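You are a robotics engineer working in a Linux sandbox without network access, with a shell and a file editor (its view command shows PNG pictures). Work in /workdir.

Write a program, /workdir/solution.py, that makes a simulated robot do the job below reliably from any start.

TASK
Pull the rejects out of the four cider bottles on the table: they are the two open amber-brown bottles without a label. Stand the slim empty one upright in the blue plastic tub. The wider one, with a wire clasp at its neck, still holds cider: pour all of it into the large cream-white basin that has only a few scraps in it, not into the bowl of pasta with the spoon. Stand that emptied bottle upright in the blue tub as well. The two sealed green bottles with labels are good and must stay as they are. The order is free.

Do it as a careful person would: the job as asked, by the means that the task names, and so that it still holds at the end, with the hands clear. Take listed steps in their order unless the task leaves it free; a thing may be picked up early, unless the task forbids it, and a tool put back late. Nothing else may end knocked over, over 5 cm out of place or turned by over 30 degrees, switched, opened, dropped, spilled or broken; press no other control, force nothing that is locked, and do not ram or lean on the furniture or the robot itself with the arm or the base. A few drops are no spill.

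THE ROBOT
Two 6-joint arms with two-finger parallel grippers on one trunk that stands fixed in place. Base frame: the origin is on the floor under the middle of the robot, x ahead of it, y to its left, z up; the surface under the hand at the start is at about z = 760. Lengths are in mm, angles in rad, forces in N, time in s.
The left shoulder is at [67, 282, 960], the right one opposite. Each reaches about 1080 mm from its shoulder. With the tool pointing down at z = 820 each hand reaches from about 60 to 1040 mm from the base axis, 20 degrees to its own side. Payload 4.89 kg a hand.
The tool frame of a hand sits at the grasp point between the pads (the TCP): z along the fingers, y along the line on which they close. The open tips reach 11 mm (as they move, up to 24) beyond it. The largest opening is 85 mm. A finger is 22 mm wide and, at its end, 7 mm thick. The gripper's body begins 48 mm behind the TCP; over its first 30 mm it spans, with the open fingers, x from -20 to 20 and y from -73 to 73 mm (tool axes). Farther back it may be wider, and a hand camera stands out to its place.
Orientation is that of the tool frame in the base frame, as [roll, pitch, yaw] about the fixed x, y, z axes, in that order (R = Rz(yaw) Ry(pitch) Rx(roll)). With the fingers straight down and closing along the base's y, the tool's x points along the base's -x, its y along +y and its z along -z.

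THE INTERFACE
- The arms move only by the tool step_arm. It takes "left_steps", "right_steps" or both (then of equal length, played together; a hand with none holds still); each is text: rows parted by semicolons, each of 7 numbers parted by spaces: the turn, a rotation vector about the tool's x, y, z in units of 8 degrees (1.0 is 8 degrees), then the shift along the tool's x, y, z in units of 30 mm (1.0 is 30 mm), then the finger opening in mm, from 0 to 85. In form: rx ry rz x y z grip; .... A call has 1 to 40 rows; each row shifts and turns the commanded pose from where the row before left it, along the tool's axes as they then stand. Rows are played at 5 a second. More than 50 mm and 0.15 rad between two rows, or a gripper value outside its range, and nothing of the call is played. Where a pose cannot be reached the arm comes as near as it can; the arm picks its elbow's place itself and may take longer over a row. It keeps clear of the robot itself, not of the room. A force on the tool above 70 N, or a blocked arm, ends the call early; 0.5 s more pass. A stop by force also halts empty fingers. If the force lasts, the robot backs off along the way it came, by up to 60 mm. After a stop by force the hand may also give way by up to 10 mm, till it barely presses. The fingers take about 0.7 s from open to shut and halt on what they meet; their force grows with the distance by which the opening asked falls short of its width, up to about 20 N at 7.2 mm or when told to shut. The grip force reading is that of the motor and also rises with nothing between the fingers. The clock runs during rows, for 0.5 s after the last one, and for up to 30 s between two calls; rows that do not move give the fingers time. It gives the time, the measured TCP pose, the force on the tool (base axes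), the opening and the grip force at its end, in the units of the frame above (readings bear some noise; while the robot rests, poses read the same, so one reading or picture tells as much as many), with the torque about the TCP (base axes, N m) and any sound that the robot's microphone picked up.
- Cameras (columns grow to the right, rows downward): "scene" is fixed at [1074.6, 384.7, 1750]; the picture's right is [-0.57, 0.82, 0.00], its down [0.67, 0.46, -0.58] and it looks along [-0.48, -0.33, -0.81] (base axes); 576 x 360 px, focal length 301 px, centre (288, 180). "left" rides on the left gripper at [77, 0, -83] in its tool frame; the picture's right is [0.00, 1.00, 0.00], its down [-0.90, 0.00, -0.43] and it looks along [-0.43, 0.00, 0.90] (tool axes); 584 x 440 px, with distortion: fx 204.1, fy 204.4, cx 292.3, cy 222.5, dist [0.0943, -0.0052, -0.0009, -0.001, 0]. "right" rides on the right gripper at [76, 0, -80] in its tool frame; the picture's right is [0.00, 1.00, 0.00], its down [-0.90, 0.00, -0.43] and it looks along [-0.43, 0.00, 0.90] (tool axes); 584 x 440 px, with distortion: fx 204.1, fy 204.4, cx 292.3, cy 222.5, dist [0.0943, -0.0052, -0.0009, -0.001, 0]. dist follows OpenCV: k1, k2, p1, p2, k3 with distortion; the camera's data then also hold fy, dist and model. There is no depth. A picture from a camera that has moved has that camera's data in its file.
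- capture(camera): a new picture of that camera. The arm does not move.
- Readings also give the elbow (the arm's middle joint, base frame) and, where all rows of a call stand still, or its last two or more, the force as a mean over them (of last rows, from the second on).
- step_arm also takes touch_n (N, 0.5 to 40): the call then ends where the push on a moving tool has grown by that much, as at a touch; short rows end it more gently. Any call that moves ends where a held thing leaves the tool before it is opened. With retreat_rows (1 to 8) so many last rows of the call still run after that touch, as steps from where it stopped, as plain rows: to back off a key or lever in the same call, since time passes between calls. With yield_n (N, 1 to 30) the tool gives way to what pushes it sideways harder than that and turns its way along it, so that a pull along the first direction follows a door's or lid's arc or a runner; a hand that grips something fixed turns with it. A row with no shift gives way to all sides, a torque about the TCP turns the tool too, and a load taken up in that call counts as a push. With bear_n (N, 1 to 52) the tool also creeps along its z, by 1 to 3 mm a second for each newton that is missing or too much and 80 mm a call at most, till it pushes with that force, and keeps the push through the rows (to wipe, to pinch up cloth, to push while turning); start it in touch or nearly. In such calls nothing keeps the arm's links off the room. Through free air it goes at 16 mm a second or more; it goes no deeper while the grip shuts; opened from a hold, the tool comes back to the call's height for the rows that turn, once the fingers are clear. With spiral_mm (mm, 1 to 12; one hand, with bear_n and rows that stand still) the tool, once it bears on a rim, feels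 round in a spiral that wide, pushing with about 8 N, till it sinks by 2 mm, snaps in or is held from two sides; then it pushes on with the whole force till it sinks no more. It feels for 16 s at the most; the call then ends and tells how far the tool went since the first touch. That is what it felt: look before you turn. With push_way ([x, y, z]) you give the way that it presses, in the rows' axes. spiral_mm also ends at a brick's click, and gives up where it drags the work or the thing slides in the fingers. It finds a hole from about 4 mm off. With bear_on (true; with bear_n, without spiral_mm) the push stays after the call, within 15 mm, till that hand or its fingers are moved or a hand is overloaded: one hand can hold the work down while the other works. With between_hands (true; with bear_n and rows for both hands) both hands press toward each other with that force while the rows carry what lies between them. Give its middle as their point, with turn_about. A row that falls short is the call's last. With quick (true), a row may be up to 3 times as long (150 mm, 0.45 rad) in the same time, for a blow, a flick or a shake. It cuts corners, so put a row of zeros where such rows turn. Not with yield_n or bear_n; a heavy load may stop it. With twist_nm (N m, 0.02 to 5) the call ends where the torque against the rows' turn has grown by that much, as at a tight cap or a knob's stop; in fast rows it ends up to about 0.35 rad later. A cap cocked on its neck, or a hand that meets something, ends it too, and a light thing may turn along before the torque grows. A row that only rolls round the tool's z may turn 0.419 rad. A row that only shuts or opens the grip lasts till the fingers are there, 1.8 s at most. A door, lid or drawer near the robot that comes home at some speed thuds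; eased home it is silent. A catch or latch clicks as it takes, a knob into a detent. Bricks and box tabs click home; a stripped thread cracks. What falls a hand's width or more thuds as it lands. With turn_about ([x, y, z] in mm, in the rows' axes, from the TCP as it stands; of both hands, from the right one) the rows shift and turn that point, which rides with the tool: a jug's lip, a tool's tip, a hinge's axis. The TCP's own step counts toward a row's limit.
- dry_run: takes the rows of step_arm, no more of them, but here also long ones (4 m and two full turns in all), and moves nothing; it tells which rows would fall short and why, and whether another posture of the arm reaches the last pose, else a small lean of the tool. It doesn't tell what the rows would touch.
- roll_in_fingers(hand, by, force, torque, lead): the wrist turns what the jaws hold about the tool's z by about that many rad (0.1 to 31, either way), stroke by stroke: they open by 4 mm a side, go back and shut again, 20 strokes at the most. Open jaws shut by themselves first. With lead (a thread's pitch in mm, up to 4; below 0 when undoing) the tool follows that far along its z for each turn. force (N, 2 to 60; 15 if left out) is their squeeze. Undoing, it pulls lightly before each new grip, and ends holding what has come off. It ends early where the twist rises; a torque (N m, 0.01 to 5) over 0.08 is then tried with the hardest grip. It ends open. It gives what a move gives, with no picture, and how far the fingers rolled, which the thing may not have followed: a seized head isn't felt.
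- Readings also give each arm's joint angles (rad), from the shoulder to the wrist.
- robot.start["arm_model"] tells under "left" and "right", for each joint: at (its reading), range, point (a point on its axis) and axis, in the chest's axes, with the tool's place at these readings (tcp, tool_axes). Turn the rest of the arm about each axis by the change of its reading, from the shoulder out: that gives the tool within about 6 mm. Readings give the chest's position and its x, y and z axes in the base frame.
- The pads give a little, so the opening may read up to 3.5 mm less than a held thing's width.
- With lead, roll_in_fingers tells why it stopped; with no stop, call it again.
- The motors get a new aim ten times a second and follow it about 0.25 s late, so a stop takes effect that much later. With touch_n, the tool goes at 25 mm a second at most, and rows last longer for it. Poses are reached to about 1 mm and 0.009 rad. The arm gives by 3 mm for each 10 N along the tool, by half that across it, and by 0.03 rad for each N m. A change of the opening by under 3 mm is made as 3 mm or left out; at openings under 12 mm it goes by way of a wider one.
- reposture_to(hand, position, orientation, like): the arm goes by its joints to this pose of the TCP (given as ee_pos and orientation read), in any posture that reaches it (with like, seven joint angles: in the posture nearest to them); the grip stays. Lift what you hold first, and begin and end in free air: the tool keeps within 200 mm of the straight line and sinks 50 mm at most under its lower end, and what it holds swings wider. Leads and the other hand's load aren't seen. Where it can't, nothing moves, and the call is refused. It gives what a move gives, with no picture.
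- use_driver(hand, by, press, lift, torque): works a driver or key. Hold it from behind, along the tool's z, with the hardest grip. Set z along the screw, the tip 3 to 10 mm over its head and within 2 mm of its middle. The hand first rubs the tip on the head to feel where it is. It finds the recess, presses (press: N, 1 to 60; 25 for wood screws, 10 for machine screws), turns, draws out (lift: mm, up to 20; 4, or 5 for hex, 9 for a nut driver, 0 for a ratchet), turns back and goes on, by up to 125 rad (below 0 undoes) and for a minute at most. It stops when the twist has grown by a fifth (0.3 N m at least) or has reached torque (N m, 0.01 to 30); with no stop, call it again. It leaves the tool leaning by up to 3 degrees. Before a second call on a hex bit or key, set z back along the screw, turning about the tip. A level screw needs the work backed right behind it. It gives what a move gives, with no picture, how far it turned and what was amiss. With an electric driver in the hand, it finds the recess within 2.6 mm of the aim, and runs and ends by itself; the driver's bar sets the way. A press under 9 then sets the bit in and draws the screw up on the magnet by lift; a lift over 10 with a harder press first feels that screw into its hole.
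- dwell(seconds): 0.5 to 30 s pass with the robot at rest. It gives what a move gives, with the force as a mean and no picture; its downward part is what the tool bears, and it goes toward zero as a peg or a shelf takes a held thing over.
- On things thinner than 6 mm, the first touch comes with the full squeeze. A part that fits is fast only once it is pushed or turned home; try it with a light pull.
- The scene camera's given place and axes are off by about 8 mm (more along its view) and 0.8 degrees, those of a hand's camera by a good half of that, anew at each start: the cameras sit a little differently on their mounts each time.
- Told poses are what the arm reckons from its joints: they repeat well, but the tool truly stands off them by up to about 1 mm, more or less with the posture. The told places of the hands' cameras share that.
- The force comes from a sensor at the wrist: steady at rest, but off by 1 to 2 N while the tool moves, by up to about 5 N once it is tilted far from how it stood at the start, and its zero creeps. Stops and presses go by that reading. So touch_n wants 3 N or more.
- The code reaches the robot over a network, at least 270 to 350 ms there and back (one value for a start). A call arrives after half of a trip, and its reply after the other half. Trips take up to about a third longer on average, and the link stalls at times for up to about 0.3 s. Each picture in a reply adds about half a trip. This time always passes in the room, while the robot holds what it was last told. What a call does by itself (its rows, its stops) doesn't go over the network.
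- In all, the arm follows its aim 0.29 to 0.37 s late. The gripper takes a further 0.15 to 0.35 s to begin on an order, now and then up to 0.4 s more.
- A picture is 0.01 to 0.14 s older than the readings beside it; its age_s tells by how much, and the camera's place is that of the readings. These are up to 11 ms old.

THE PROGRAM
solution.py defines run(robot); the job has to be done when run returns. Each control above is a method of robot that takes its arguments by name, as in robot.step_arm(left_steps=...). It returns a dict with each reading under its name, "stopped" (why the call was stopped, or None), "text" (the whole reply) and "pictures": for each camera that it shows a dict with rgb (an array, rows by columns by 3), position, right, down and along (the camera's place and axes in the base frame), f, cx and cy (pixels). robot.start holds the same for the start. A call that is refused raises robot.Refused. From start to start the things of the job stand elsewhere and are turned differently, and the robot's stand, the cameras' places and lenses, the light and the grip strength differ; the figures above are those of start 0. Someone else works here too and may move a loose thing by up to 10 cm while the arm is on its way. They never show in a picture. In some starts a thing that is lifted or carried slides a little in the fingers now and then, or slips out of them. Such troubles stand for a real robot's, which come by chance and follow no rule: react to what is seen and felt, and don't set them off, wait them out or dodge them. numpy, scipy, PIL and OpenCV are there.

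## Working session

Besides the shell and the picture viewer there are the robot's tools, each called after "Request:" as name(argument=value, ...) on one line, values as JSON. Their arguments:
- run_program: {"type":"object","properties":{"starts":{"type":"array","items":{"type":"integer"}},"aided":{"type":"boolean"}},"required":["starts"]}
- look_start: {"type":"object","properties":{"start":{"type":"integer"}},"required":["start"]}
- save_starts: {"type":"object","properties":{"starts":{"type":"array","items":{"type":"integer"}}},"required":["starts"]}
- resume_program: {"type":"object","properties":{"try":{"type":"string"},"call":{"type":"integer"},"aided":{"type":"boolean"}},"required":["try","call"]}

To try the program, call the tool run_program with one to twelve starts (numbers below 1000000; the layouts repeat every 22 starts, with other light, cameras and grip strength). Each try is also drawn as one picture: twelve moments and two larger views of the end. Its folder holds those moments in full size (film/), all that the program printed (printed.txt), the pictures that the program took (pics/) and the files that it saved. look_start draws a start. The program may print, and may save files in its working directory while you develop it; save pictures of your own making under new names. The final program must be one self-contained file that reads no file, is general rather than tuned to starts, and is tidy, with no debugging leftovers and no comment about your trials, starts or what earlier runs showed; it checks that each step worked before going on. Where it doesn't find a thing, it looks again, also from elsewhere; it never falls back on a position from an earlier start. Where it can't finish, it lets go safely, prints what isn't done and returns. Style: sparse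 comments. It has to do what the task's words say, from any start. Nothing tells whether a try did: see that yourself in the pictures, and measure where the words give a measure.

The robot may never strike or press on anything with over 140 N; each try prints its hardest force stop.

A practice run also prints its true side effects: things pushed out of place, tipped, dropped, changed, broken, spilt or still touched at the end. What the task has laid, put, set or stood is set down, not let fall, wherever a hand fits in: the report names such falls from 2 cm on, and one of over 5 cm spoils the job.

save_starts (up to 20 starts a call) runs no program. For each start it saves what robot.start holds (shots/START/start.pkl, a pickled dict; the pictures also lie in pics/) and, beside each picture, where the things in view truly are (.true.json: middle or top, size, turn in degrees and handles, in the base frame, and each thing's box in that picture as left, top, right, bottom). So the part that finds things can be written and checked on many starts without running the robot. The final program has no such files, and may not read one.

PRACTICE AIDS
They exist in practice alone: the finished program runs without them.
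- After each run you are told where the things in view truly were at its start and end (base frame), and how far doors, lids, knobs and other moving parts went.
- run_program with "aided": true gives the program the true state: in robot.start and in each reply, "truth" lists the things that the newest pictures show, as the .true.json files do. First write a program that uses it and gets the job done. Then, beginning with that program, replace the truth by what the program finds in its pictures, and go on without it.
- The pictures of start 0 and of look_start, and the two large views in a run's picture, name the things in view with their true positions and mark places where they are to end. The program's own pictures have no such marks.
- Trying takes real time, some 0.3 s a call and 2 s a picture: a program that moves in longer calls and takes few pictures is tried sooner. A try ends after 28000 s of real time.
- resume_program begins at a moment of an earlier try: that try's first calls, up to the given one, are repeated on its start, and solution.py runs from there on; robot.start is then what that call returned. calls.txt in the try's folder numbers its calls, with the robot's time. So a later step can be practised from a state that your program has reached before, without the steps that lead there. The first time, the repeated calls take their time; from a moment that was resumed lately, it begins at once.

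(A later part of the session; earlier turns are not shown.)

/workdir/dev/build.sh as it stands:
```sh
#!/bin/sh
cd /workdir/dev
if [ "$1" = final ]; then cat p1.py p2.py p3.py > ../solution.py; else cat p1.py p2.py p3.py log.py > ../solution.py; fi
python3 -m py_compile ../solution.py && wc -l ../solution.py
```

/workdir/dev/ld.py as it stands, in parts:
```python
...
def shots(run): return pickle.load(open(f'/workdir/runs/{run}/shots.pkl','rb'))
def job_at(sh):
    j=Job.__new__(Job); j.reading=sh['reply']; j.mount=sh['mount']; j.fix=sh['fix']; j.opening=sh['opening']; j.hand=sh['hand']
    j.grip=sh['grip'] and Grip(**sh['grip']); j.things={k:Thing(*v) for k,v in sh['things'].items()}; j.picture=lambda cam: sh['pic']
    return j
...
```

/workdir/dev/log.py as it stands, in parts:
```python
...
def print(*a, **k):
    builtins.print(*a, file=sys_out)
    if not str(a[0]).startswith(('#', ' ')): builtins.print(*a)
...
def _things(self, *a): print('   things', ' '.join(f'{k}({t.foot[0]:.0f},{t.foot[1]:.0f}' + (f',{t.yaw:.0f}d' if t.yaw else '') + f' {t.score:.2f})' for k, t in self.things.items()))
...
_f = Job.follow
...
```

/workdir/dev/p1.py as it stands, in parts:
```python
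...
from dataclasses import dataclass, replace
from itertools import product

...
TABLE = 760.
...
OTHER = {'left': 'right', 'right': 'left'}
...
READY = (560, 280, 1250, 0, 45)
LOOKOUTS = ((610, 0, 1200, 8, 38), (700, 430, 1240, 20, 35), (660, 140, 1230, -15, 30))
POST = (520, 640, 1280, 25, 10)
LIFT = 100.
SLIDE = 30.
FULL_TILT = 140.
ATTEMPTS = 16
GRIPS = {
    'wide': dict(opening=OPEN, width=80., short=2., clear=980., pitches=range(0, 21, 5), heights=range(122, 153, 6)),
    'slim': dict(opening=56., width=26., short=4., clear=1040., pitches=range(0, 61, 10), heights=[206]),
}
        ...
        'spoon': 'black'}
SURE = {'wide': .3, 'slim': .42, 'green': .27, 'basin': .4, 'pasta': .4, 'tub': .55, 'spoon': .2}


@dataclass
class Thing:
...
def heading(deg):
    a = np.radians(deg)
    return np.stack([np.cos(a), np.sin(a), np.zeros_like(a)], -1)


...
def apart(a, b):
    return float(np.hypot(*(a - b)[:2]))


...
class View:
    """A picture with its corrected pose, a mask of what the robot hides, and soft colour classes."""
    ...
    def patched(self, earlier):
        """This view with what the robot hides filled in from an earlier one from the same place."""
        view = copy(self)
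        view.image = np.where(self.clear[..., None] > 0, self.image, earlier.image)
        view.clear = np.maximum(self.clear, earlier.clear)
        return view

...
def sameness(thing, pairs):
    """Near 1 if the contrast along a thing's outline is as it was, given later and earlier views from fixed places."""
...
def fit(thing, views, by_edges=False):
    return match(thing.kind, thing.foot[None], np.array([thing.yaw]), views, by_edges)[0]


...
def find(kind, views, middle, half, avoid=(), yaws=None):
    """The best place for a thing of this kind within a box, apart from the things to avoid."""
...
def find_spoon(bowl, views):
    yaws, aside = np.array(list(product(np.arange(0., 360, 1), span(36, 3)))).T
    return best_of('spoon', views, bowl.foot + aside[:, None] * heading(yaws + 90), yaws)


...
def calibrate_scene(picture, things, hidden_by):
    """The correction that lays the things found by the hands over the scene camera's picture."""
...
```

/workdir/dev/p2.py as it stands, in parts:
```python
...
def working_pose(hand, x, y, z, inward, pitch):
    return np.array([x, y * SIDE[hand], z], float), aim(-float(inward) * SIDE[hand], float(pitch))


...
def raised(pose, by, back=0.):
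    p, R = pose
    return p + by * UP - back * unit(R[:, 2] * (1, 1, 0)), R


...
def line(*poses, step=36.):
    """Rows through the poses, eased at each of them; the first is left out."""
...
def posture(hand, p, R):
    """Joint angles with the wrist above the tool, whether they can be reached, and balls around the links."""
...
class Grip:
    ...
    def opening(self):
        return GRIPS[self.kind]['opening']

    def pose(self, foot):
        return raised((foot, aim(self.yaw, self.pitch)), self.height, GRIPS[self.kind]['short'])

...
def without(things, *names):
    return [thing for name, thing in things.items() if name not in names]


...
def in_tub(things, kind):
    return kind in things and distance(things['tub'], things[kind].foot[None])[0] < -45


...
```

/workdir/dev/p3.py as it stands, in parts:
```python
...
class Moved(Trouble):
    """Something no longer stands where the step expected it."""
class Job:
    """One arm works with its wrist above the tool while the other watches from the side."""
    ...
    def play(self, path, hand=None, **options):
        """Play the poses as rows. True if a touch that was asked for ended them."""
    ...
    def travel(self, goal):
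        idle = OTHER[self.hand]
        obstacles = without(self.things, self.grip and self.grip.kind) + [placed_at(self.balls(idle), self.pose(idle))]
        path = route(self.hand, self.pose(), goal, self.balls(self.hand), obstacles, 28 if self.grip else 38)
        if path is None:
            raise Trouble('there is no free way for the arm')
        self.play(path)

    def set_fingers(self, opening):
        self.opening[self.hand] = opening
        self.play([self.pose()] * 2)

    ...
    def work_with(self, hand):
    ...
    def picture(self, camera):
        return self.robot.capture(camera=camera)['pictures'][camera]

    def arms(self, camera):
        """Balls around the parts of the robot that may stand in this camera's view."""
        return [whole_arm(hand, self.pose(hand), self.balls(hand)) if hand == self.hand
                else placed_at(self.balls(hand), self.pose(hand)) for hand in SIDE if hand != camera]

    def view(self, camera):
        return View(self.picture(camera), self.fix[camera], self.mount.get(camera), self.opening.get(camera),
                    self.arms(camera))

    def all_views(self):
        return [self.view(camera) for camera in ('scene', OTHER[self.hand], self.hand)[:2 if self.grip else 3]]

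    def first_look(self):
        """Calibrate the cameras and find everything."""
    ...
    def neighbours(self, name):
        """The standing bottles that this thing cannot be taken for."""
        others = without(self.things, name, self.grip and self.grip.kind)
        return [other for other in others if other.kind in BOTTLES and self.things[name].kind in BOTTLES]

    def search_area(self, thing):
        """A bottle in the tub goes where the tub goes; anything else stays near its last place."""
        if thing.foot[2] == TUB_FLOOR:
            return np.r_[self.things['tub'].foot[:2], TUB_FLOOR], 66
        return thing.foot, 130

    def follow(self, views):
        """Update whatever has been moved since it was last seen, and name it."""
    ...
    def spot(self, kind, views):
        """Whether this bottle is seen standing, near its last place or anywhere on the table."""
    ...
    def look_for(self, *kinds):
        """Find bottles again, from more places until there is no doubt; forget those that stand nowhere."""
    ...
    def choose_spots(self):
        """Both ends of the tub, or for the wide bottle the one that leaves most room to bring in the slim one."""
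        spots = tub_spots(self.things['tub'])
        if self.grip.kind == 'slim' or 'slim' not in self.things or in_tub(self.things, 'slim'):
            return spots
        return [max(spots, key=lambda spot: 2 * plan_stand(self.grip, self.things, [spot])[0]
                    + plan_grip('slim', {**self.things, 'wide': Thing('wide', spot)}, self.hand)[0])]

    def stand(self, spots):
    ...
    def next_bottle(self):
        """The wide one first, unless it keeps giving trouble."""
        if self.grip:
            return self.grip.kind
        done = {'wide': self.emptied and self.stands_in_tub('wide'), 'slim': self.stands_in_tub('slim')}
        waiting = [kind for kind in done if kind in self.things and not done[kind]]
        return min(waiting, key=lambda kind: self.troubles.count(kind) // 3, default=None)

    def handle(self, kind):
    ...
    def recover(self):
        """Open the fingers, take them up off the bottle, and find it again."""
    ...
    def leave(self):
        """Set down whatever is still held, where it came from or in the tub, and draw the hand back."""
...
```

```bash
cd /workdir; cat dev/p2.py
```

```text
# ---------------------------------------------------------------- the arms and the room around them

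def base_of(hand):
    return np.array([60., 420. * SIDE[hand], 960.])


def working_pose(hand, x, y, z, inward, pitch):
    return np.array([x, y * SIDE[hand], z], float), aim(-float(inward) * SIDE[hand], float(pitch))


def watching_pose(hand, x, y, z, inward, forward):
    lean = turn(heading(0.), -inward * SIDE[hand]) @ turn(heading(90.), -forward)
    return np.array([x, y * SIDE[hand], z], float), lean @ np.diag([-1., 1., -1.])


def raised(pose, by, back=0.):
    p, R = pose
    return p + by * UP - back * unit(R[:, 2] * (1, 1, 0)), R


def between(a, b, shares):
    spin = Rotation.from_matrix(a[1].T @ b[1]).as_rotvec()
    turned = a[1] @ Rotation.from_rotvec(np.outer(shares, spin)).as_matrix()
    return list(zip(a[0] + np.outer(shares, b[0] - a[0]), turned))


def line(*poses, step=36.):
    """Rows through the poses, eased at each of them; the first is left out."""
    path = []
    for a, b in zip(poses, poses[1:]):
        angle = np.degrees(Rotation.from_matrix(a[1].T @ b[1]).magnitude())
        count = int(1.2 * max(np.linalg.norm(b[0] - a[0]) / step, angle / 6)) + 1
        u = np.arange(1, count + 1) / count
        path += between(a, b, .6 * u + .4 * u * u * (3 - 2 * u))
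    return path


def posture(hand, p, R):
    """Joint angles with the wrist above the tool, whether they can be reached, and balls around the links."""
    def dot(a, b):
        return (a * b).sum(-1)

    s, base, z = SIDE[hand], base_of(hand), R[..., 2]
    third = p - 242 * z
    radius = np.hypot(*(third - base)[:, :2].T)
    swing = np.arctan2(third[:, 1] - base[1], third[:, 0] - base[0]) + s * np.arcsin(134 / radius.clip(135))
    ahead = heading(np.degrees(swing))
    across = np.cross(UP, ahead)
    link = unit(np.cross(across, z))
    second = third - 100 * link
    out, up = dot(second - base, ahead), second[:, 2] - base[2]
    elbow = np.arccos(((out ** 2 + up ** 2 - 425 ** 2 - 392 ** 2) / (2 * 425 * 392)).clip(-1, 1))
    shoulder = np.arctan2(out, up) - np.arctan2(392 * np.sin(elbow), 425 + 392 * np.cos(elbow))
    joints = np.column_stack([
        -s * swing, shoulder, 0 * swing, elbow,
        (np.arctan2(link[:, 2], dot(link, ahead)) + shoulder + elbow + np.pi) % (2 * np.pi) - np.pi,
        np.arctan2(dot(z, np.cross(across, link)), -s * dot(z, across)),
        -s * np.arctan2(dot(np.cross(R[..., 0], link), z), -dot(link, R[..., 0]))])
    reached = ((np.hypot(out, up) < 812) & (radius > 250) & (joints > JOINTS[0]).all(1) & (joints < JOINTS[1]).all(1))
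    first = second + 127 * s * across
    bend = base + 425 * (np.sin(shoulder)[:, None] * ahead + np.cos(shoulder)[:, None] * UP)
    points = [second, (first + second) / 2] + [first + u * (bend - first) for u in np.linspace(0, 1, 7)]
    return joints, reached, np.concatenate([np.stack(points, 1), np.full((len(p), len(points), 1), 48.)], -1)


def bottle_balls(kind, foot, axis=UP):
    shape = SHAPES[kind]
    height = np.linspace(shape[0, 1] / 2, shape[-1, 0] - 8, 13)
    radius = np.interp(height, *shape.T)
    if kind == 'wide':
        height, radius = np.r_[height, 232, 258], np.r_[radius, 24, 27]
    return np.c_[foot + np.outer(height, axis), radius]


def hand_balls(opening):
    y, tip = opening / 2, 12 + min(.25 * (OPEN - opening), 13)
    finger = np.array([(0, y + 3, tip - 8, 12), (0, y + 6, tip - 24, 13), (0, y + 11, tip - 40, 16),
                       (0, y + 15, tip - 56, 19), (0, .5 * y + 28, -70, 22), (0, 22, -66, 22), (0, 30, -92, 28)])
    middle = [(0, 0, z, 41) for z in range(-112, -275, -26)] + [(82, 0, -96, 27), (50, 0, -118, 24)]
    return np.vstack([finger, finger * (1, -1, 1, 1), middle])


def placed(balls, p, R):
    """Balls given in tool axes, at each of the poses."""
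    centres = p[:, None] + balls[:, :3] @ R.transpose(0, 2, 1)
    return np.concatenate([centres, np.broadcast_to(balls[:, 3:], centres.shape[:2] + (1,))], -1)


def placed_at(balls, pose):
    return placed(balls, pose[0][None], pose[1][None])[0]


def whole_arm(hand, pose, balls):
    return np.vstack([placed_at(balls, pose), posture(hand, pose[0][None], pose[1][None])[2][0]])


def distance(obstacle, points):
    """From each point to a thing, or to a set of balls."""
    if isinstance(obstacle, np.ndarray):
        return (cdist(points, obstacle[:, :3]) - obstacle[:, 3]).min(1)
    kind, foot = obstacle.kind, obstacle.foot
    if kind in BOTTLES:
        return distance(bottle_balls(kind, foot), points)
    if kind == 'spoon':
        height, out = np.linspace(*SHAPES['spoon'], 10).T
        centres = foot + np.outer(height, UP) + np.outer(out, heading(obstacle.yaw))
        return distance(np.c_[centres, np.full(10, 8.)], points)
    if kind == 'tub':
        beyond = abs((points - foot) @ turn(UP, obstacle.yaw))[:, :2] - (TUB_HALF - TUB_CORNER)
        side, above = np.linalg.norm(beyond.clip(0), axis=1) - TUB_CORNER, points[:, 2] - TUB_RIM
    else:
        height, radius = SHAPES[kind][-1]
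        side, above = np.hypot(*(points - foot)[:, :2].T) - radius, points[:, 2] - foot[2] - height
    return np.hypot(side.clip(0), above.clip(0)) + np.maximum(side, above).clip(None, 0)


def room(hand, path, balls, obstacles):
    """The clearance of the arm and the tool's balls at each pose; far below zero where it is out of reach."""
    p, R = map(np.array, zip(*path))
    _, reached, links = posture(hand, p, R)
    body = np.concatenate([placed(balls, p, R), links], 1).reshape(-1, 4)
    gaps = np.min([body[:, 2] - TABLE] + [distance(o, body[:, :3]) for o in obstacles], 0) - body[:, 3]
    return np.where(reached, gaps.reshape(len(p), -1).min(1), -1000.)


def route(hand, start, goal, balls, obstacles, step):
    """A short way with room to spare: straight, or drawn back and lifted in between. None if there is none."""
    def via(share, back, lift):
        p, R = between(start, goal, [share])[0]
        return p + lift * UP - back * unit((p - base_of(hand)) * (1, 1, 0)), R

    detours = [[]]
    for back, lift in list(product((0, 70, 140, 220, 320), (0, 50, 110, 180, 260, 330)))[1:]:
        detours += [[via(share, back, lift) for share in shares]
                    for shares in ([0], [.2], [.5], [.8], [1], [0, 1], [0, .5], [.2, .8], [.5, 1])]
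        if back and lift:
            detours.append([via(0, 0, lift), via(.5, back, lift), via(1, 0, lift)])
    least = min(8., room(hand, [start], balls, obstacles)[0] - 2, room(hand, [goal], balls, obstacles)[0] - 2)
    best, best_score = None, -np.inf
    for detour in detours:
        path = line(start, *detour, goal, step=20)
        gaps = room(hand, path, balls, obstacles)
        along = np.linalg.norm(np.diff([start[0]] + [p for p, _ in path], axis=0), axis=1).cumsum()
        near_end = (50 - .5 * np.minimum(along, along[-1] - along)).clip(0)
        score = min((gaps + near_end).min(), 60) - .04 * along[-1] - 2 * len(detour)
        if gaps.min() > max(least, -50) and score > best_score:
            best, best_score = detour, score
    return None if best is None else line(start, *best, goal, step=step)


# ---------------------------------------------------------------- planning the handling

@dataclass
class Grip:
    """How a hand takes a bottle: from which side, pointing how far down, and how high above its foot."""
    hand: str
    kind: str
    yaw: float
    pitch: float
    height: float

    @property
    def opening(self):
        return GRIPS[self.kind]['opening']

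    def pose(self, foot):
        return raised((foot, aim(self.yaw, self.pitch)), self.height, GRIPS[self.kind]['short'])

    def approach(self, foot):
        """Hover, stand off, straight above, and around the bottle."""
        pose = self.pose(foot)
        return raised(pose, 210, 140), raised(pose, 100, 85), raised(pose, 80), pose

    def balls(self):
        """The hand with the bottle, and room under its foot in case it slides."""
        axis = aim(0., self.pitch).T @ UP
        held, slid = (bottle_balls(self.kind, -(self.height + by) * axis, axis) for by in (0, SLIDE))
        return np.vstack([hand_balls(GRIPS[self.kind]['width']), held, slid[:1]])


def without(things, *names):
    return [thing for name, thing in things.items() if name not in names]


def tub_spots(tub):
    return [np.r_[(tub.foot + 49 * end * heading(tub.yaw))[:2], TUB_FLOOR] for end in (1, -1)]


def in_tub(things, kind):
    return kind in things and distance(things['tub'], things[kind].foot[None])[0] < -45


def plan_stand(grip, things, spots):
    """The best of the spots, and the grip turned to the side from which to set the bottle down there."""
    plans = []
    for spot, off in product(spots, span(48, 8)):
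        turned = replace(grip, yaw=bearing(spot - base_of(grip.hand)) + off)
        down = turned.pose(spot)
        path = between(down, raised(down, 160), np.linspace(0, 1, 6))
        gap = min(room(grip.hand, path, hand_balls(grip.opening), without(things, grip.kind)).min(),
                  room(grip.hand, path, grip.balls(), without(things, grip.kind, 'tub'))[2:].min())
        plans.append((min(gap, 25) - .04 * abs(off), turned, spot))
    return max(plans, key=lambda plan: plan[0])


def pour_path(grip, basin, yaw, side, short, tilts):
    """The bottle rolls to one side about the way it is held, as low as the hand and its foot clear the rim."""
    tilts, ahead = np.asarray(tilts, float), heading(yaw)
    roll = turn(ahead, -side * tilts)
    R = roll @ aim(yaw, grip.pitch)
    upright = rise(tilts, 45, 0)[:, None]
    mouth = basin.foot - (55 + 35 * upright) * side * np.cross(UP, ahead) - (short + 70 * upright) * ahead
    p = mouth - roll @ UP * (SHAPES[grip.kind][-1, 0] - grip.height)
    body = placed(grip.balls(), np.zeros_like(p), R)
    p[:, 2] = basin.foot[2] + SHAPES['basin'][-1, 0] + 24 - (body[..., 2] - body[..., 3]).min(1)
    return list(zip(p, R))


def plan_pour(grip, things):
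    basin, plans = things['basin'], []
    for off, side, short in product(span(36, 9), (1, -1), (0, 25, 50)):
        way = bearing(basin.foot - base_of(grip.hand)) + off, side, short
        path = pour_path(grip, basin, *way, np.linspace(0, FULL_TILT, 15))
        gap = room(grip.hand, path, grip.balls(), without(things, grip.kind, 'basin', 'tub')).min()
        plans.append((min(gap, 40) - 15 - .05 * abs(off) - .1 * short - (side != SIDE[grip.hand]), way))
    return max(plans, key=lambda plan: plan[0])


def plan_grip(kind, things, working, to_pour=False):
    """A grip with room enough, both here and at the tub, and low on the bottle in case it slides."""
    def worth(gap):
        return 1.3 * min(gap, 6) + .25 * min(gap, 25)

    foot, limits, plans = things[kind].foot, GRIPS[kind], []
    for hand, off, pitch, height in product(SIDE, span(66, 6), limits['pitches'], limits['heights']):
        grip = Grip(hand, kind, bearing(foot - base_of(hand)) + off, float(pitch), float(height))
        poses = grip.approach(foot)
        if not posture(hand, *map(np.array, zip(*poses, raised(poses[-1], LIFT))))[1].all():
            continue
        gap = room(hand, line(*poses, step=25), hand_balls(grip.opening), without(things, kind)).min()
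        over_rim = TUB_FLOOR + height + 112 * np.sin(np.radians(pitch)) - 41 - TUB_RIM
        cost = (off / 30) ** 2 + (pitch / 25) ** 2 + .5 * (height - min(limits['heights'])) + 2 * (hand != working)
        plans.append((min(gap, over_rim + 3), cost, grip))
    plans.sort(key=lambda plan: plan[1] - worth(plan[0]))
    best = -100., None
    for hand in SIDE:
        for gap, cost, grip in [plan for plan in plans if plan[2].hand == hand][:6]:
            gap = min(gap, plan_stand(grip, things, tub_spots(things['tub']))[0] + 3)
            if to_pour and plan_pour(grip, things)[0] < 0:
                cost += 20
            if gap > 0 and worth(gap) - cost > best[0]:
                best = worth(gap) - cost, grip
    return best
```

```bash
cd /workdir; cat dev/p3.py
```

```text
# ---------------------------------------------------------------- the job

class Trouble(Exception):
    """A step did not go as planned."""


class Moved(Trouble):
    """Something no longer stands where the step expected it."""


class Job:
    """One arm works with its wrist above the tool while the other watches from the side."""

    def __init__(self, robot):
        self.robot = robot
        self.reading = robot.start
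        self.mount = {hand: told_mount(robot.start, hand) for hand in SIDE}
        self.fix = {}
        self.opening = {hand: OPEN for hand in SIDE}
        self.hand = None
        self.grip = None
        self.things = {}
        self.unsure = None
        self.troubles = []
        self.poured = 0.
        self.emptied = False

    # ---- moving

    def pose(self, hand=None):
        return tool_pose(self.reading, hand or self.hand)

    def balls(self, hand):
        return self.grip.balls() if self.grip and hand == self.hand else hand_balls(self.opening[hand])

    def check_hold(self):
        if not self.grip:
            return
        kind, width = self.grip.kind, self.reading[self.hand + '_grip_width']
        if 'left the tool' in (self.reading['stopped'] or '') or abs(width - GRIPS[kind]['width']) > 8:
            self.grip = None
            self.things[kind] = Thing(kind, np.r_[self.pose()[0][:2], TABLE])
            if in_tub(self.things, kind):
                self.things[kind].foot[2] = TUB_FLOOR
            raise Trouble(f'the {kind} bottle is not in the fingers')

    def play(self, path, hand=None, **options):
        """Play the poses as rows. True if a touch that was asked for ended them."""
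        hand = hand or self.hand
        for first in range(0, len(path), 40):
            (p, R), rows = self.pose(hand), []
            for next_p, next_R in path[first:first + 40]:
                spin = Rotation.from_matrix(R.T @ next_R).as_rotvec(degrees=True) / 8
                rows.append(' '.join(f'{v:.4f}' for v in (*spin, *(R.T @ (next_p - p) / 30), self.opening[hand])))
                p, R = next_p, next_R
            self.reading = self.robot.step_arm(**{hand + '_steps': '; '.join(rows)}, **options)
            self.check_hold()
            if self.reading['stopped']:
                if 'touch_n' in options:
                    return True
                raise Trouble(self.reading['stopped'])
            if np.linalg.norm(self.pose(hand)[0] - p) > 12:
                raise Trouble(f'the {hand} arm fell short')
        return False

    def go(self, *poses, step=36., **options):
        return self.play(line(self.pose(), *poses, step=step), **options)

    def travel(self, goal):
        idle = OTHER[self.hand]
        obstacles = without(self.things, self.grip and self.grip.kind) + [placed_at(self.balls(idle), self.pose(idle))]
        path = route(self.hand, self.pose(), goal, self.balls(self.hand), obstacles, 28 if self.grip else 38)
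        if path is None:
            raise Trouble('there is no free way for the arm')
        self.play(path)

    def set_fingers(self, opening):
        self.opening[self.hand] = opening
        self.play([self.pose()] * 2)

    def reposture(self, hand, pose, like):
        angles = Rotation.from_matrix(pose[1]).as_euler('xyz')
        self.reading = self.robot.reposture_to(hand=hand, position=pose[0].tolist(), orientation=angles.tolist(),
                                               like=[float(q) for q in like])
        if np.linalg.norm(self.pose(hand)[0] - pose[0]) > 12:
            raise Trouble(f'the {hand} arm did not change its posture')

    def work_with(self, hand):
        if hand == self.hand:
            return
        if self.hand:
            self.travel(working_pose(self.hand, *READY))
            self.reposture(self.hand, watching_pose(self.hand, *POST), self.robot.start[self.hand + '_joint angles'])
        self.hand = None
        p, R = working_pose(hand, *READY)
        self.reposture(hand, (p, R), posture(hand, p[None], R[None])[0][0])
        self.hand = hand

    def weigh(self, seconds=.6):
        self.reading = self.robot.dwell(seconds=seconds)
        self.check_hold()
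        return -self.reading[self.hand + '_ft_force'][2]

    # ---- looking

    def picture(self, camera):
        return self.robot.capture(camera=camera)['pictures'][camera]

    def arms(self, camera):
        """Balls around the parts of the robot that may stand in this camera's view."""
        return [whole_arm(hand, self.pose(hand), self.balls(hand)) if hand == self.hand
                else placed_at(self.balls(hand), self.pose(hand)) for hand in SIDE if hand != camera]

    def view(self, camera):
        return View(self.picture(camera), self.fix[camera], self.mount.get(camera), self.opening.get(camera),
                    self.arms(camera))

    def all_views(self):
        return [self.view(camera) for camera in ('scene', OTHER[self.hand], self.hand)[:2 if self.grip else 3]]

    def first_look(self):
        """Calibrate the cameras and find everything."""
        pictures = {hand: [self.robot.start['pictures'][hand]] for hand in SIDE}
        for pose in (watching_pose('right', 680, 220, 1260, 0, 35), watching_pose('right', *POST)):
            self.play(line(self.pose('right'), pose), 'right')
            pictures['right'].append(self.picture('right'))
        self.work_with('left')
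        pictures['left'].append(self.picture('left'))
        self.go(working_pose('left', *LOOKOUTS[0]))
        pictures['left'].append(self.picture('left'))
        self.fix = {hand: calibrate_mount(self.mount[hand], pictures[hand]) for hand in SIDE}
        views = [View(picture, self.fix[hand], self.mount[hand]) for hand in SIDE for picture in pictures[hand]]
        self.things = find_all(views)
        for lookout in LOOKOUTS[1:]:
            if any(thing.score < SURE[thing.kind] for thing in self.things.values()):
                self.travel(working_pose('left', *lookout))
                views.append(self.view('left'))
                self.things = find_all(views)
        for thing in self.things.values():
            if thing.kind in ('wide', 'slim', 'tub', 'basin') and thing.score < .6 * SURE[thing.kind]:
                raise Trouble(f'nothing that fits "{thing.kind}" is in sight')
        self.fix['scene'] = calibrate_scene(self.picture('scene'), list(self.things.values()), self.arms('scene'))

    def neighbours(self, name):
        """The standing bottles that this thing cannot be taken for."""
        others = without(self.things, name, self.grip and self.grip.kind)
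        return [other for other in others if other.kind in BOTTLES and self.things[name].kind in BOTTLES]

    def search_area(self, thing):
        """A bottle in the tub goes where the tub goes; anything else stays near its last place."""
        if thing.foot[2] == TUB_FLOOR:
            return np.r_[self.things['tub'].foot[:2], TUB_FLOOR], 66
        return thing.foot, 130

    def follow(self, views):
        """Update whatever has been moved since it was last seen, and name it."""
        moved = []
        for name, thing in list(self.things.items()):
            if name == 'spoon' or self.grip and name == self.grip.kind:
                continue
            now = find(thing.kind, views, *self.search_area(thing), self.neighbours(name))
            shifted = apart(now.foot, thing.foot) > (22 if thing.kind == 'green' else 12)
            turned = abs((now.yaw - thing.yaw + 90) % 180 - 90) > 8
            if (shifted or turned) and now.score > max(SURE[now.kind], fit(thing, views) + .12):
                self.things[name] = now
                moved.append(name)
        if 'pasta' in moved:
            self.things['spoon'] = find_spoon(self.things['pasta'], views)
        return moved

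    def check_places(self):
        views = self.all_views()
        moved = self.follow(views)
        if moved:
            raise Moved(', '.join(moved))
        return views

    def spot(self, kind, views):
        """Whether this bottle is seen standing, near its last place or anywhere on the table."""
        for middle, half in (self.search_area(self.things[kind]), (TABLE_MIDDLE, TABLE_HALF)):
            found = find(kind, views, middle, half, self.neighbours(kind))
            if found.score > SURE[kind]:
                self.things[kind] = found
                found.foot[2] = TUB_FLOOR if in_tub(self.things, kind) else TABLE
                return True
        return False

    def look_for(self, *kinds):
        """Find bottles again, from more places until there is no doubt; forget those that stand nowhere."""
        views, missing = [], [kind for kind in kinds if kind in self.things]
        for lookout in (READY, *LOOKOUTS):
            self.travel(working_pose(self.hand, *lookout))
            views += [self.view(self.hand)] if views else self.all_views()
            self.follow(views)
            missing = [kind for kind in missing if not self.spot(kind, views)]
            if not missing:
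                return
        for kind in missing:
            print(f'The {kind} bottle is not seen standing anywhere.')
            del self.things[kind]

    # ---- handling

    def pick(self, kind):
        _, grip = plan_grip(kind, self.things, self.hand, to_pour=kind == 'wide' and not self.emptied)
        if grip is None:
            raise Trouble(f'there is no room to take the {kind} bottle')
        self.work_with(grip.hand)
        self.opening[self.hand] = grip.opening
        self.travel(grip.approach(self.things[kind].foot)[0])
        self.check_places()
        self.close_in(grip)
        self.set_fingers(0.)
        self.grip = grip
        self.check_hold()
        self.go(raised(self.pose(), LIFT), step=12)

    def close_in(self, grip):
        """Approach by sight, then lower the open fingers around the bottle by feel."""
        kind, views = grip.kind, []
        for stage in (1, 2):
            self.go(grip.approach(self.things[kind].foot)[stage], step=25)
            views.append(self.check_places()[-1])
            seen = refine(self.things[kind], views, 12. / stage)
            if not is_there(seen, views[0]):
                raise Trouble(f'the {kind} bottle is not in front of the hand')
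            self.things[kind] = seen
        foot = self.things[kind].foot
        for _ in range(4):
            p, R = grip.pose(foot)
            self.go((np.r_[p[:2], self.pose()[0][2] + 6], R), step=8)
            twist = np.array(self.reading[self.hand + '_ft_torque'])
            if not self.go((p, R), step=5, touch_n=4):
                return
            side = np.sign((self.reading[self.hand + '_ft_torque'] - twist) @ heading(grip.yaw))
            foot = foot + 2.5 * side * heading(grip.yaw + 90)
            self.go(raised(self.pose(), 12), step=8)
        raise Trouble(f'the fingers keep landing on the {kind} bottle')

    def tilt(self, way, goal, step):
        axis = self.pose()[1] @ aim(0., self.grip.pitch).T @ UP
        now = np.degrees(np.arccos(axis[2].clip(-1, 1)))
        tilts = np.linspace(now, goal, int(abs(goal - now) / step) + 2)[1:]
        self.play(pour_path(self.grip, *way, tilts))

    def pour(self, way):
        self.travel(pour_path(self.grip, *way, [0])[0])
        self.check_places()
        before = self.weigh()
        try:
            self.tilt(way, 45, 3)
            self.check_places()
            self.tilt(way, FULL_TILT, 1.2)
            weights = [self.weigh(2.)]
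            while len(weights) < 3 or weights[-2] - weights[-1] > .12 and len(weights) < 15:
                weights.append(self.weigh(1.5))
        finally:
            if self.grip:
                self.tilt(way, 0, 4)
                self.poured += before - self.weigh()
        if self.poured < .25:
            raise Trouble('the bottle has not become lighter')
        self.emptied = True

    def choose_spots(self):
        """Both ends of the tub, or for the wide bottle the one that leaves most room to bring in the slim one."""
        spots = tub_spots(self.things['tub'])
        if self.grip.kind == 'slim' or 'slim' not in self.things or in_tub(self.things, 'slim'):
            return spots
        return [max(spots, key=lambda spot: 2 * plan_stand(self.grip, self.things, [spot])[0]
                    + plan_grip('slim', {**self.things, 'wide': Thing('wide', spot)}, self.hand)[0])]

    def stand(self, spots):
        gap, grip, spot = plan_stand(self.grip, self.things, spots)
        if gap < 0:
            raise Trouble(f'there is no room to stand the {grip.kind} bottle')
        down = grip.pose(spot)
        self.travel(raised(down, 160))
        self.check_places()
        heights = np.r_[np.arange(150, 40, -10), np.arange(40, -26, -2.5)]
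        touched = self.play([raised(down, height) for height in heights], touch_n=4)
        if not touched or self.pose()[0][2] > down[0][2] + 50:
            self.go(raised(down, 160), step=20)
            raise Trouble(f'the {grip.kind} bottle did not meet the floor where expected')
        self.things[grip.kind] = Thing(grip.kind, spot)
        self.grip = None
        self.set_fingers(grip.opening)
        self.go(raised(self.pose(), 35), step=6)
        self.go(raised(down, 160), step=25)

    # ---- the whole of it

    def stands_in_tub(self, kind):
        return in_tub(self.things, kind) and kind not in (self.unsure, self.grip and self.grip.kind)

    def left_to_do(self):
        steps = [('pour the cider into the basin', self.emptied),
                 ('stand the wide bottle in the tub', self.stands_in_tub('wide')),
                 ('stand the slim bottle in the tub', self.stands_in_tub('slim'))]
        return [step for step, done in steps if not done]

    def next_bottle(self):
        """The wide one first, unless it keeps giving trouble."""
        if self.grip:
            return self.grip.kind
        done = {'wide': self.emptied and self.stands_in_tub('wide'), 'slim': self.stands_in_tub('slim')}
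        waiting = [kind for kind in done if kind in self.things and not done[kind]]
        return min(waiting, key=lambda kind: self.troubles.count(kind) // 3, default=None)

    def handle(self, kind):
        self.unsure = kind
        if not self.grip:
            self.pick(kind)
        if kind == 'wide' and not self.emptied:
            gap, way = plan_pour(self.grip, self.things)
            # A basin beyond this arm's reach is left to the other one, which takes the bottle from the tub.
            if gap >= 0:
                self.pour((self.things['basin'], *way))
        self.stand(self.choose_spots())
        self.unsure = None

    def recover(self):
        """Open the fingers, take them up off the bottle, and find it again."""
        limits = GRIPS[self.unsure]
        self.work_with(self.hand or 'left')
        self.set_fingers(limits['opening'])
        self.go(raised(self.pose(), max(limits['clear'] - self.pose()[0][2], 0)), step=12)
        self.follow(self.all_views())
        self.look_for(self.unsure)
        self.unsure = None

    def work(self):
        self.first_look()
        for _ in range(ATTEMPTS):
            try:
                if self.unsure and not self.grip:
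                    self.recover()
                if not self.next_bottle():
                    self.look_for('wide', 'slim')
                if not self.next_bottle():
                    return
                self.handle(self.next_bottle())
            except Moved as change:
                print('Found elsewhere:', change)
                self.unsure = None
            except (Trouble, self.robot.Refused) as trouble:
                print('Trying again:', trouble)
                self.troubles.append(self.unsure)

    def leave(self):
        """Set down whatever is still held, where it came from or in the tub, and draw the hand back."""
        if self.grip:
            for spots in ([self.things[self.grip.kind].foot], tub_spots(self.things['tub'])):
                with suppress(Trouble, self.robot.Refused):
                    if self.grip:
                        self.stand(spots)
        if self.unsure and not self.grip:
            with suppress(Trouble, self.robot.Refused):
                self.recover()


def run(robot):
    job = Job(robot)
    try:
        job.work()
    except (Trouble, robot.Refused) as trouble:
        print('Giving up:', trouble)
    job.leave()
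    left = job.left_to_do()
    print('Not done: ' + '; '.join(left) if left else 'Done.')
```

```bash
cd /workdir; cat dev/log.py; cat dev/lg.sh; cat dev/ld.py; cat dev/t8.py
```

```text
# ---- dev logging
import pickle, time, traceback, inspect
_run = run
import builtins
sys_out = open('log.txt', 'w')
def print(*a, **k):
    builtins.print(*a, file=sys_out)
    if not str(a[0]).startswith(('#', ' ')): builtins.print(*a)
SHORT = {'table cider bottle': 'wide', 'empty bottle': 'slim', 'cider bottle': 'green', 'pomace basin': 'basin', 'washing up bowl': 'tub'}
class Spy:
    def __init__(self, robot):
        self.r = robot; self.start = robot.start; self.Refused = robot.Refused; self.shots = []; self.last = robot.start; self.job = None; self.n = 0; self.seen = {}
    def __getattr__(self, name):
        def call(**kw):
            r = getattr(self.r, name)(**kw); self.n += 1
            who = '<'.join([f.function for f in inspect.stack()[1:6] if f.function not in ('play', 'go', 'picture', 'view', 'work', 'run', 'next_step', '<listcomp>')][:2])
            j = self.job; h = j.hand or 'right'
            if name == 'capture':
                cam = kw['camera']
                self.shots.append(dict(tag=f'{self.n} {who}', cam=cam, pic=r['pictures'][cam], reply={k: v for k, v in self.last.items() if k != 'pictures'}, truth=r.get('truth'),
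                    things={k: (t.kind, t.foot, t.yaw, t.score) for k, t in j.things.items()}, fix=dict(j.fix), mount=j.mount, opening=dict(j.opening), hand=j.hand, grip=j.grip and dict(j.grip.__dict__)))
                print(f'#{self.n} shot {len(self.shots) - 1} {cam} {who}')
            else:
                self.last = r
                print(f"#{self.n} t={r['time']:.1f} {name[:5]} {who} {h[0]} p={r[h + '_ee_pos']} F={r[h + '_ft_force']} T={r[h + '_ft_torque']} w={r[h + '_grip_width']} {r[h + '_finger_force']}", (r['stopped'] or '')[:75], [l for l in r['text'].splitlines() if 'sound' in l or 'heard' in l] or '')
            for t in r.get('truth') or []:
                k = SHORT.get(t['name'])
                if k and k != 'green':
                    c = np.array(t['centre'])
                    if j.grip and j.grip.kind == k:
                        p, R = tool_pose(self.last, h); ax = aim(0., j.grip.pitch).T @ UP
                        d = R.T @ (c - p) - (SHAPES[k][-1, 0] / 2 - j.grip.height) * ax
                        s = f"held off {(d / 3).round() * 3 + 0} tilt off {round((t['tilt'] - np.degrees(np.arccos((R @ ax)[2].clip(-1,1)))) / 2) * 2}"
                    else: s = f"{t['centre']} yaw {t['yaw']} tilt {t['tilt']}"
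                    if self.seen.get(k) != s: print('      TRUE', k, s)
                    self.seen[k] = s
            return r
        return call
def _wrap(name, show):
    f = getattr(Job, name)
    def g(self, *a, **k):
        try: return f(self, *a, **k)
        finally: show(self, *a)
    g.__name__ = name
    setattr(Job, name, g)
def _things(self, *a): print('   things', ' '.join(f'{k}({t.foot[0]:.0f},{t.foot[1]:.0f}' + (f',{t.yaw:.0f}d' if t.yaw else '') + f' {t.score:.2f})' for k, t in self.things.items()))
_wrap('first_look', _things); _wrap('look_for', _things)
_f = Job.follow
def follow(self, views):
    m = _f(self, views); print('   fits', ' '.join(f'{k[:2]} {fit(t, views):.2f}' for k, t in self.things.items()))
    if m: _things(self)
    return m
Job.follow = follow
_it = is_there
def is_there(b, v):
    uv = v.project(b.foot + np.outer(np.linspace(110, 225, 24), UP)); seen = sample(v.clear, uv)
    print('   there', b.foot.round(1), 'core %.2f edges %.2f' % ((seen * sample(v.tints['amber'], uv)).sum() / (seen.sum() + 1e-6), fit(b, [v], True))); return _it(b, v)
_wrap('close_in', lambda self, g: print('   grip', g, self.things[g.kind].foot.round(1)))
_wrap('pour', lambda self, w: print('   poured', round(self.poured, 2), w[1:]))
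_init = Job.__init__
def _init2(self, robot): _init(self, robot); robot.job = self
Job.__init__ = _init2
def run(robot):
    spy = Spy(robot); t = time.time()
    try: _run(spy)
    except Exception: traceback.print_exc(file=__import__('sys').stdout)
    finally: pickle.dump(spy.shots, open('shots.pkl', 'wb'))
    print('real %.0f' % (time.time() - t))
    sys_out.flush()
#!/bin/sh
# brief log
grep -vE "shot|fits|there|dwell" /workdir/runs/$1/log.txt | sed -E 's/np.float64\(([-0-9]+)[.0-9]*\)/\1/g; s/ T=\[[^]]*\]//; s/step_ //' | cut -c1-${2:-170}
import pickle
def shots(run): return pickle.load(open(f'/workdir/runs/{run}/shots.pkl','rb'))
def job_at(sh):
    j=Job.__new__(Job); j.reading=sh['reply']; j.mount=sh['mount']; j.fix=sh['fix']; j.opening=sh['opening']; j.hand=sh['hand']
    j.grip=sh['grip'] and Grip(**sh['grip']); j.things={k:Thing(*v) for k,v in sh['things'].items()}; j.picture=lambda cam: sh['pic']
    return j
def view_at(sh): return job_at(sh).view(sh['cam'])
SHORT = {'table cider bottle': 'wide', 'empty bottle': 'slim', 'cider bottle': 'green', 'pomace basin': 'basin', 'washing up bowl': 'tub'}
def true_at(sh): return {SHORT[t['name']]:np.array(t['centre']) for t in sh['truth'] or [] if t['name'] in SHORT}
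def draw(v,things=(),tint=None):
    im=v.picture['rgb'][:,:,::-1].copy() if tint is None else cv2.cvtColor((v.tints[tint]*255).astype(np.uint8),cv2.COLOR_GRAY2BGR)
    im[v.clear==0,2]=110
    for t in things:
        p,n,e=outline(t.kind,t.foot[None],np.array([t.yaw]),v.centre)
        for u in v.project(p[0][e[0]]): cv2.circle(im,tuple((u+.5).astype(int)),1,(0,255,255),-1)
    return im
exec(open('p1.py').read()+open('p2.py').read()+open('p3.py').read()+open('ld.py').read())
import glob
cv2.setNumThreads(0)
def f(r):
    S=shots(r); j=job_at(S[5]); T=dict(j.things); rng=np.random.default_rng(0)
    before={'scene':View(S[4]['pic'],j.fix['scene'],hidden_by=job_at({**S[4],'fix':j.fix}).arms('scene')),'right':View(S[1]['pic'],j.fix['right'],j.mount['right'])}
    low={k:1 for k in T}; gone={}; held=set()
    for i in range(5,len(S)-1):
        if S[i]['cam']!='scene' or S[i]['hand']!='left' : continue
        V={'scene':view_at(S[i]),'right':view_at(S[i+1])}; pairs=[(V[c],before[c]) for c in V]
        g=S[i]['grip']; 
        for k,t in T.items():
            x=sameness(t,pairs)
            if g and g['kind']==k and k not in held: held.add(k); gone[k]=x
            elif k not in held: low[k]=min(low[k],x)
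        before={c:V[c].patched(before[c]) for c in V}
    return r[:3]+r[9:]+' low '+' '.join(f'{k[:2]} {v:.2f}' for k,v in low.items())+' | gone '+' '.join(f'{k[:2]} {v:.2f}' for k,v in gone.items())
from multiprocessing import Pool
with Pool(2) as P:
    for o in P.imap(f,[r.split('/')[-2] for r in sorted(glob.glob('/workdir/runs/01[1-3]*/shots.pkl'))]): print(o)
```

```bash
cd /workdir/dev; cp p3.py p3_before_gate.py; python3 - <<'EOF'
import re
s=open('p3.py').read()
def sub(a,b,n=1):
    global s
    assert s.count(a)==n,(a,s.count(a))
    s=s.replace(a,b)
sub("""        self.things = {}
        self.unsure = None
""","""        self.things = {}
        self.earlier = []
        self.unsure = set()
""")
sub("""    def balls(self, hand):
""","""    @property
    def held(self):
        return self.grip and self.grip.kind

    def balls(self, hand):
""")
sub("""            self.grip = None
            self.things[kind] = Thing(kind, np.r_[self.pose()[0][:2], TABLE])
""","""            self.opening[self.hand], self.grip = self.grip.opening, None
            self.things[kind] = Thing(kind, np.r_[self.pose()[0][:2], TABLE])
""")
sub("without(self.things, self.grip and self.grip.kind) + [placed_at","without(self.things, self.held) + [placed_at")
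sub("""        self.hand = None
        p, R = working_pose(hand, *READY)
""","""        self.hand, self.earlier = None, self.earlier[:1]
        p, R = working_pose(hand, *READY)
""")
sub("""    def all_views(self):
        return [self.view(camera) for camera in ('scene', OTHER[self.hand], self.hand)[:2 if self.grip else 3]]

""","")
sub("""        self.fix['scene'] = calibrate_scene(self.picture('scene'), list(self.things.values()), self.arms('scene'))
""","""        scene = self.picture('scene')
        self.fix['scene'] = calibrate_scene(scene, list(self.things.values()), self.arms('scene'))
        self.earlier = [View(scene, self.fix['scene'], hidden_by=self.arms('scene')),
                        View(pictures['right'][-1], self.fix['right'], self.mount['right'])]
""")
sub("others = without(self.things, name, self.grip and self.grip.kind)","others = without(self.things, name, self.held)")
a=s.index("    def follow(self, views):"); b=s.index("    def spot(self, kind, views):")
s=s[:a]+'''    def follow(self, name, views):
        """True if this thing is seen to stand elsewhere now; its place is then updated."""
        thing = self.things[name]
        now = find(thing.kind, views, *self.search_area(thing), self.neighbours(name))
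        shifted = apart(now.foot, thing.foot) > (22 if thing.kind == 'green' else 12)
        turned = abs((now.yaw - thing.yaw + 90) % 180 - 90) > 8
        if not (shifted or turned) or now.score < max(SURE[now.kind], fit(thing, views) + .12):
            return False
        self.things[name] = now
        if name == 'pasta':
            self.things['spoon'] = find_spoon(now, views)
        return True

    def look_round(self):
        """Views from every free camera, and the names of what has been moved since the last ones."""
        views = [self.view(camera) for camera in ('scene', OTHER[self.hand], self.hand)[:2 if self.grip else 3]]
        pairs, moved = list(zip(views, self.earlier)), []
        self.earlier = [view.patched(earlier) for view, earlier in pairs] + views[len(pairs):2]
        for name in [name for name in self.things if name not in ('spoon', self.held)]:
            thing = self.things[name]
            same, to_take = sameness(thing, pairs), name in GRIPS and not in_tub(self.things, name)
            if same < UNCHANGED[thing.kind] and self.follow(name, views) or to_take and same < GONE:
                moved.append(name)
                if to_take:
                    self.unsure.add(name)
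        return views, moved

    def check_places(self):
        views, moved = self.look_round()
        if moved:
            raise Moved(', '.join(moved))
        return views

'''+s[b:]
a=s.index("        views, missing = [], [kind"); b=s.index("        for kind in missing:")
s=s[:a]+'''        self.travel(working_pose(self.hand, *READY))
        views, _ = self.look_round()
        self.unsure.update(kind for kind in kinds if kind in self.things)
        for lookout in LOOKOUTS:
            self.travel(working_pose(self.hand, *lookout))
            views.append(self.view(self.hand))
            self.unsure = {kind for kind in sorted(self.unsure) if not self.spot(kind, views)}
            if not self.unsure:
                return
'''+s[b:]
sub("""        for kind in missing:
            print(f'The {kind} bottle is not seen standing anywhere.')
            del self.things[kind]
""","""        for kind in self.unsure:
            print(f'The {kind} bottle is not seen standing anywhere.')
            del self.things[kind]
        self.unsure = set()
""")
sub("kind not in (self.unsure, self.grip and self.grip.kind)","kind not in (*self.unsure, self.held)")
sub("""        self.unsure = kind
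        if not self.grip:
""","""        if not self.grip:
""")
sub("""        self.stand(self.choose_spots())
        self.unsure = None
""","""        self.stand(self.choose_spots())
""")
a=s.index("    def recover(self):"); b=s.index("    def leave(self):")
s=s[:a]+'''    def recover(self):
        """Take the open fingers straight up to above the bottles, as far as the arm reaches, and look again."""
        self.work_with(self.hand or 'left')
        self.set_fingers(self.opening[self.hand])
        path = line(self.pose(), raised(self.pose(), max(ABOVE_BOTTLES - self.pose()[0][2], 0)), step=12)
        self.play(list(compress(path, posture(self.hand, *map(np.array, zip(*path)))[1])))
        self.look_round()
        self.look_for()

    def work(self):
        self.first_look()
        for _ in range(ATTEMPTS):
            kind = None
            try:
                if self.unsure and not self.grip:
                    self.recover()
                if not self.next_bottle():
                    self.look_for('wide', 'slim')
                kind = self.next_bottle()
                if not kind:
                    return
                self.handle(kind)
            except Moved as change:
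                print('No longer where it was:', change)
            except (Trouble, self.robot.Refused) as trouble:
                print('Trying again:', trouble)
                self.troubles.append(kind)
                if kind:
                    self.unsure.add(kind)

'''+s[b:]
open('p3.py','w').write(s)
s=open('p1.py').read()
sub("from itertools import product","from itertools import compress, product")
sub("LIFT = 100.\n","LIFT = 100.\nABOVE_BOTTLES = 1110.\n")
sub("short=2., clear=980., ","short=2., ")
sub("short=4., clear=1040., ","short=4., ")
sub("'tub': .55, 'spoon': .2}\n","'tub': .55, 'spoon': .2}\nUNCHANGED = {'wide': .9, 'slim': .9, 'green': .5, 'basin': .9, 'pasta': .5, 'tub': .9}\nGONE = .6\n")
open('p1.py','w').write(s)
EOF
grep -n "self.grip and self.grip.kind\|unsure\|all_views" p3.py
cat > t9.py <<'EOF'
exec(open('p1.py').read()+open('p2.py').read()+open('p3.py').read()+open('ld.py').read())
import glob
cv2.setNumThreads(0)
def f(r):
    S=shots(r); j=job_at(S[5]); T=dict(j.things); rng=np.random.default_rng(0)
    def V(i): return View(S[i]['pic'],j.fix[S[i]['cam']],j.mount.get(S[i]['cam']),hidden_by=job_at({**S[4],'fix':j.fix}).arms('scene') if i==4 else ())
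    views=[V(4),V(1),V(2),V(3)]; out=[]
    for k in ('wide','slim'):
        errs=[]
        for a in (0,90,180,270):
            j.things=dict(T); j.things[k]=replace(T[k],foot=T[k].foot+100*heading(float(a+20)))
            ok=j.spot(k,views); errs.append(f'{apart(j.things[k].foot,T[k].foot):.0f}' if ok else 'X')
        out.append(f'{k} {j.things[k].score:.2f} '+' '.join(errs))
    return r+' '+' | '.join(out)
from multiprocessing import Pool
with Pool(2) as P:
    for o in P.imap(f,[r.split('/')[-2] for r in sorted(glob.glob('/workdir/runs/01[0-3]*/shots.pkl'))]): print(o)
EOF
time python3 t9.py
```

```text
26:        self.unsure = set()
38:        return self.grip and self.grip.kind
186:                    self.unsure.add(name)
209:        self.unsure.update(kind for kind in kinds if kind in self.things)
213:            self.unsure = {kind for kind in sorted(self.unsure) if not self.spot(kind, views)}
214:            if not self.unsure:
216:        for kind in self.unsure:
219:        self.unsure = set()
313:        return in_tub(self.things, kind) and kind not in (*self.unsure, self.held)
353:                if self.unsure and not self.grip:
367:                    self.unsure.add(kind)
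376:        if self.unsure and not self.grip:
010_start12 wide 0.52 3 3 3 4 | slim 0.78 2 2 2 1
010_start13 wide 0.53 2 2 2 2 | slim 0.72 1 1 1 1
010_start6 wide 0.53 2 2 2 2 | slim 0.64 1 0 1 1
011_start10 wide 0.49 8 8 8 8 | slim 0.65 3 2 2 2
011_start12 wide 0.50 4 4 4 4 | slim 0.78 1 1 1 1
011_start14 wide 0.48 2 2 2 2 | slim 0.71 1 1 1 1
011_start16 wide 0.39 4 4 4 4 | slim 0.78 0 1 1 1
011_start19 wide 0.61 2 2 2 1 | slim 0.69 3 3 3 3
011_start9 wide 0.47 2 2 2 2 | slim 0.62 2 2 2 2
012_start0 wide 0.38 1 1 1 1 | slim 0.50 1 1 1 1
012_start16 wide 0.37 4 4 4 4 | slim 0.78 1 1 1 1
012_start2 wide 0.56 4 4 4 4 | slim 0.79 1 1 1 1
012_start3 wide 0.50 1 1 1 1 | slim 0.69 4 4 4 4
012_start4 wide 0.51 3 3 3 3 | slim 0.68 1 1 0 1
012_start5 wide 0.44 7 7 7 7 | slim 0.64 1 1 1 1
013_start11 wide 0.54 3 3 4 3 | slim 0.68 0 0 0 0
013_start15 wide 0.57 3 3 3 3 | slim 0.67 2 2 3 2
013_start17 wide 0.51 4 4 4 4 | slim 0.69 3 3 3 3
013_start18 wide 0.43 2 2 2 2 | slim 0.60 1 1 1 1
013_start20 wide 0.41 3 3 3 3 | slim 0.56 1 1 1 1
013_start21 wide 0.54 1 0 1 1 | slim 0.70 1 1 1 1
013_start24 wide 0.52 1 1 1 1 | slim 0.78 0 0 0 0
013_start7 wide 0.46 0 0 0 0 | slim 0.70 2 2 3 2
013_start8 wide 0.60 3 4 4 3 | slim 0.70 3 2 2 2
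real	0m23.725s
user	0m42.077s
sys	0m2.976s
```

```bash
cd /workdir/dev; python3 - <<'EOF'
s=open('log.py').read()
a=s.index("_f = Job.follow"); b=s.index("_it = is_there")
s=s[:a]+'''_f = Job.look_round
_sm = sameness
_same = []
def sameness(thing, pairs):
    v = _sm(thing, pairs); _same.append(f'{thing.kind[:2]} {v:.2f}'); return v
def look_round(self):
    _same.clear(); views, m = _f(self); print('   fits', ' '.join(f'{k[:2]} {fit(t, views):.2f}' for k, t in self.things.items()), '| same', *_same)
    if m: _things(self)
    return views, m
Job.look_round = look_round
'''+s[b:]
s=s.replace("'next_step', '<listcomp>'","'look_round', '<listcomp>'")
open('log.py','w').write(s)
EOF
sed -n '/def leave/,$p' p3.py; ./build.sh
```

```text
    def leave(self):
        """Set down whatever is still held, where it came from or in the tub, and draw the hand back."""
        if self.grip:
            for spots in ([self.things[self.grip.kind].foot], tub_spots(self.things['tub'])):
                with suppress(Trouble, self.robot.Refused):
                    if self.grip:
                        self.stand(spots)
        if self.unsure and not self.grip:
            with suppress(Trouble, self.robot.Refused):
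                self.recover()


def run(robot):
    job = Job(robot)
    try:
        job.work()
    except (Trouble, robot.Refused) as trouble:
        print('Giving up:', trouble)
    job.leave()
    left = job.left_to_do()
    print('Not done: ' + '; '.join(left) if left else 'Done.')
1134 ../solution.py
```

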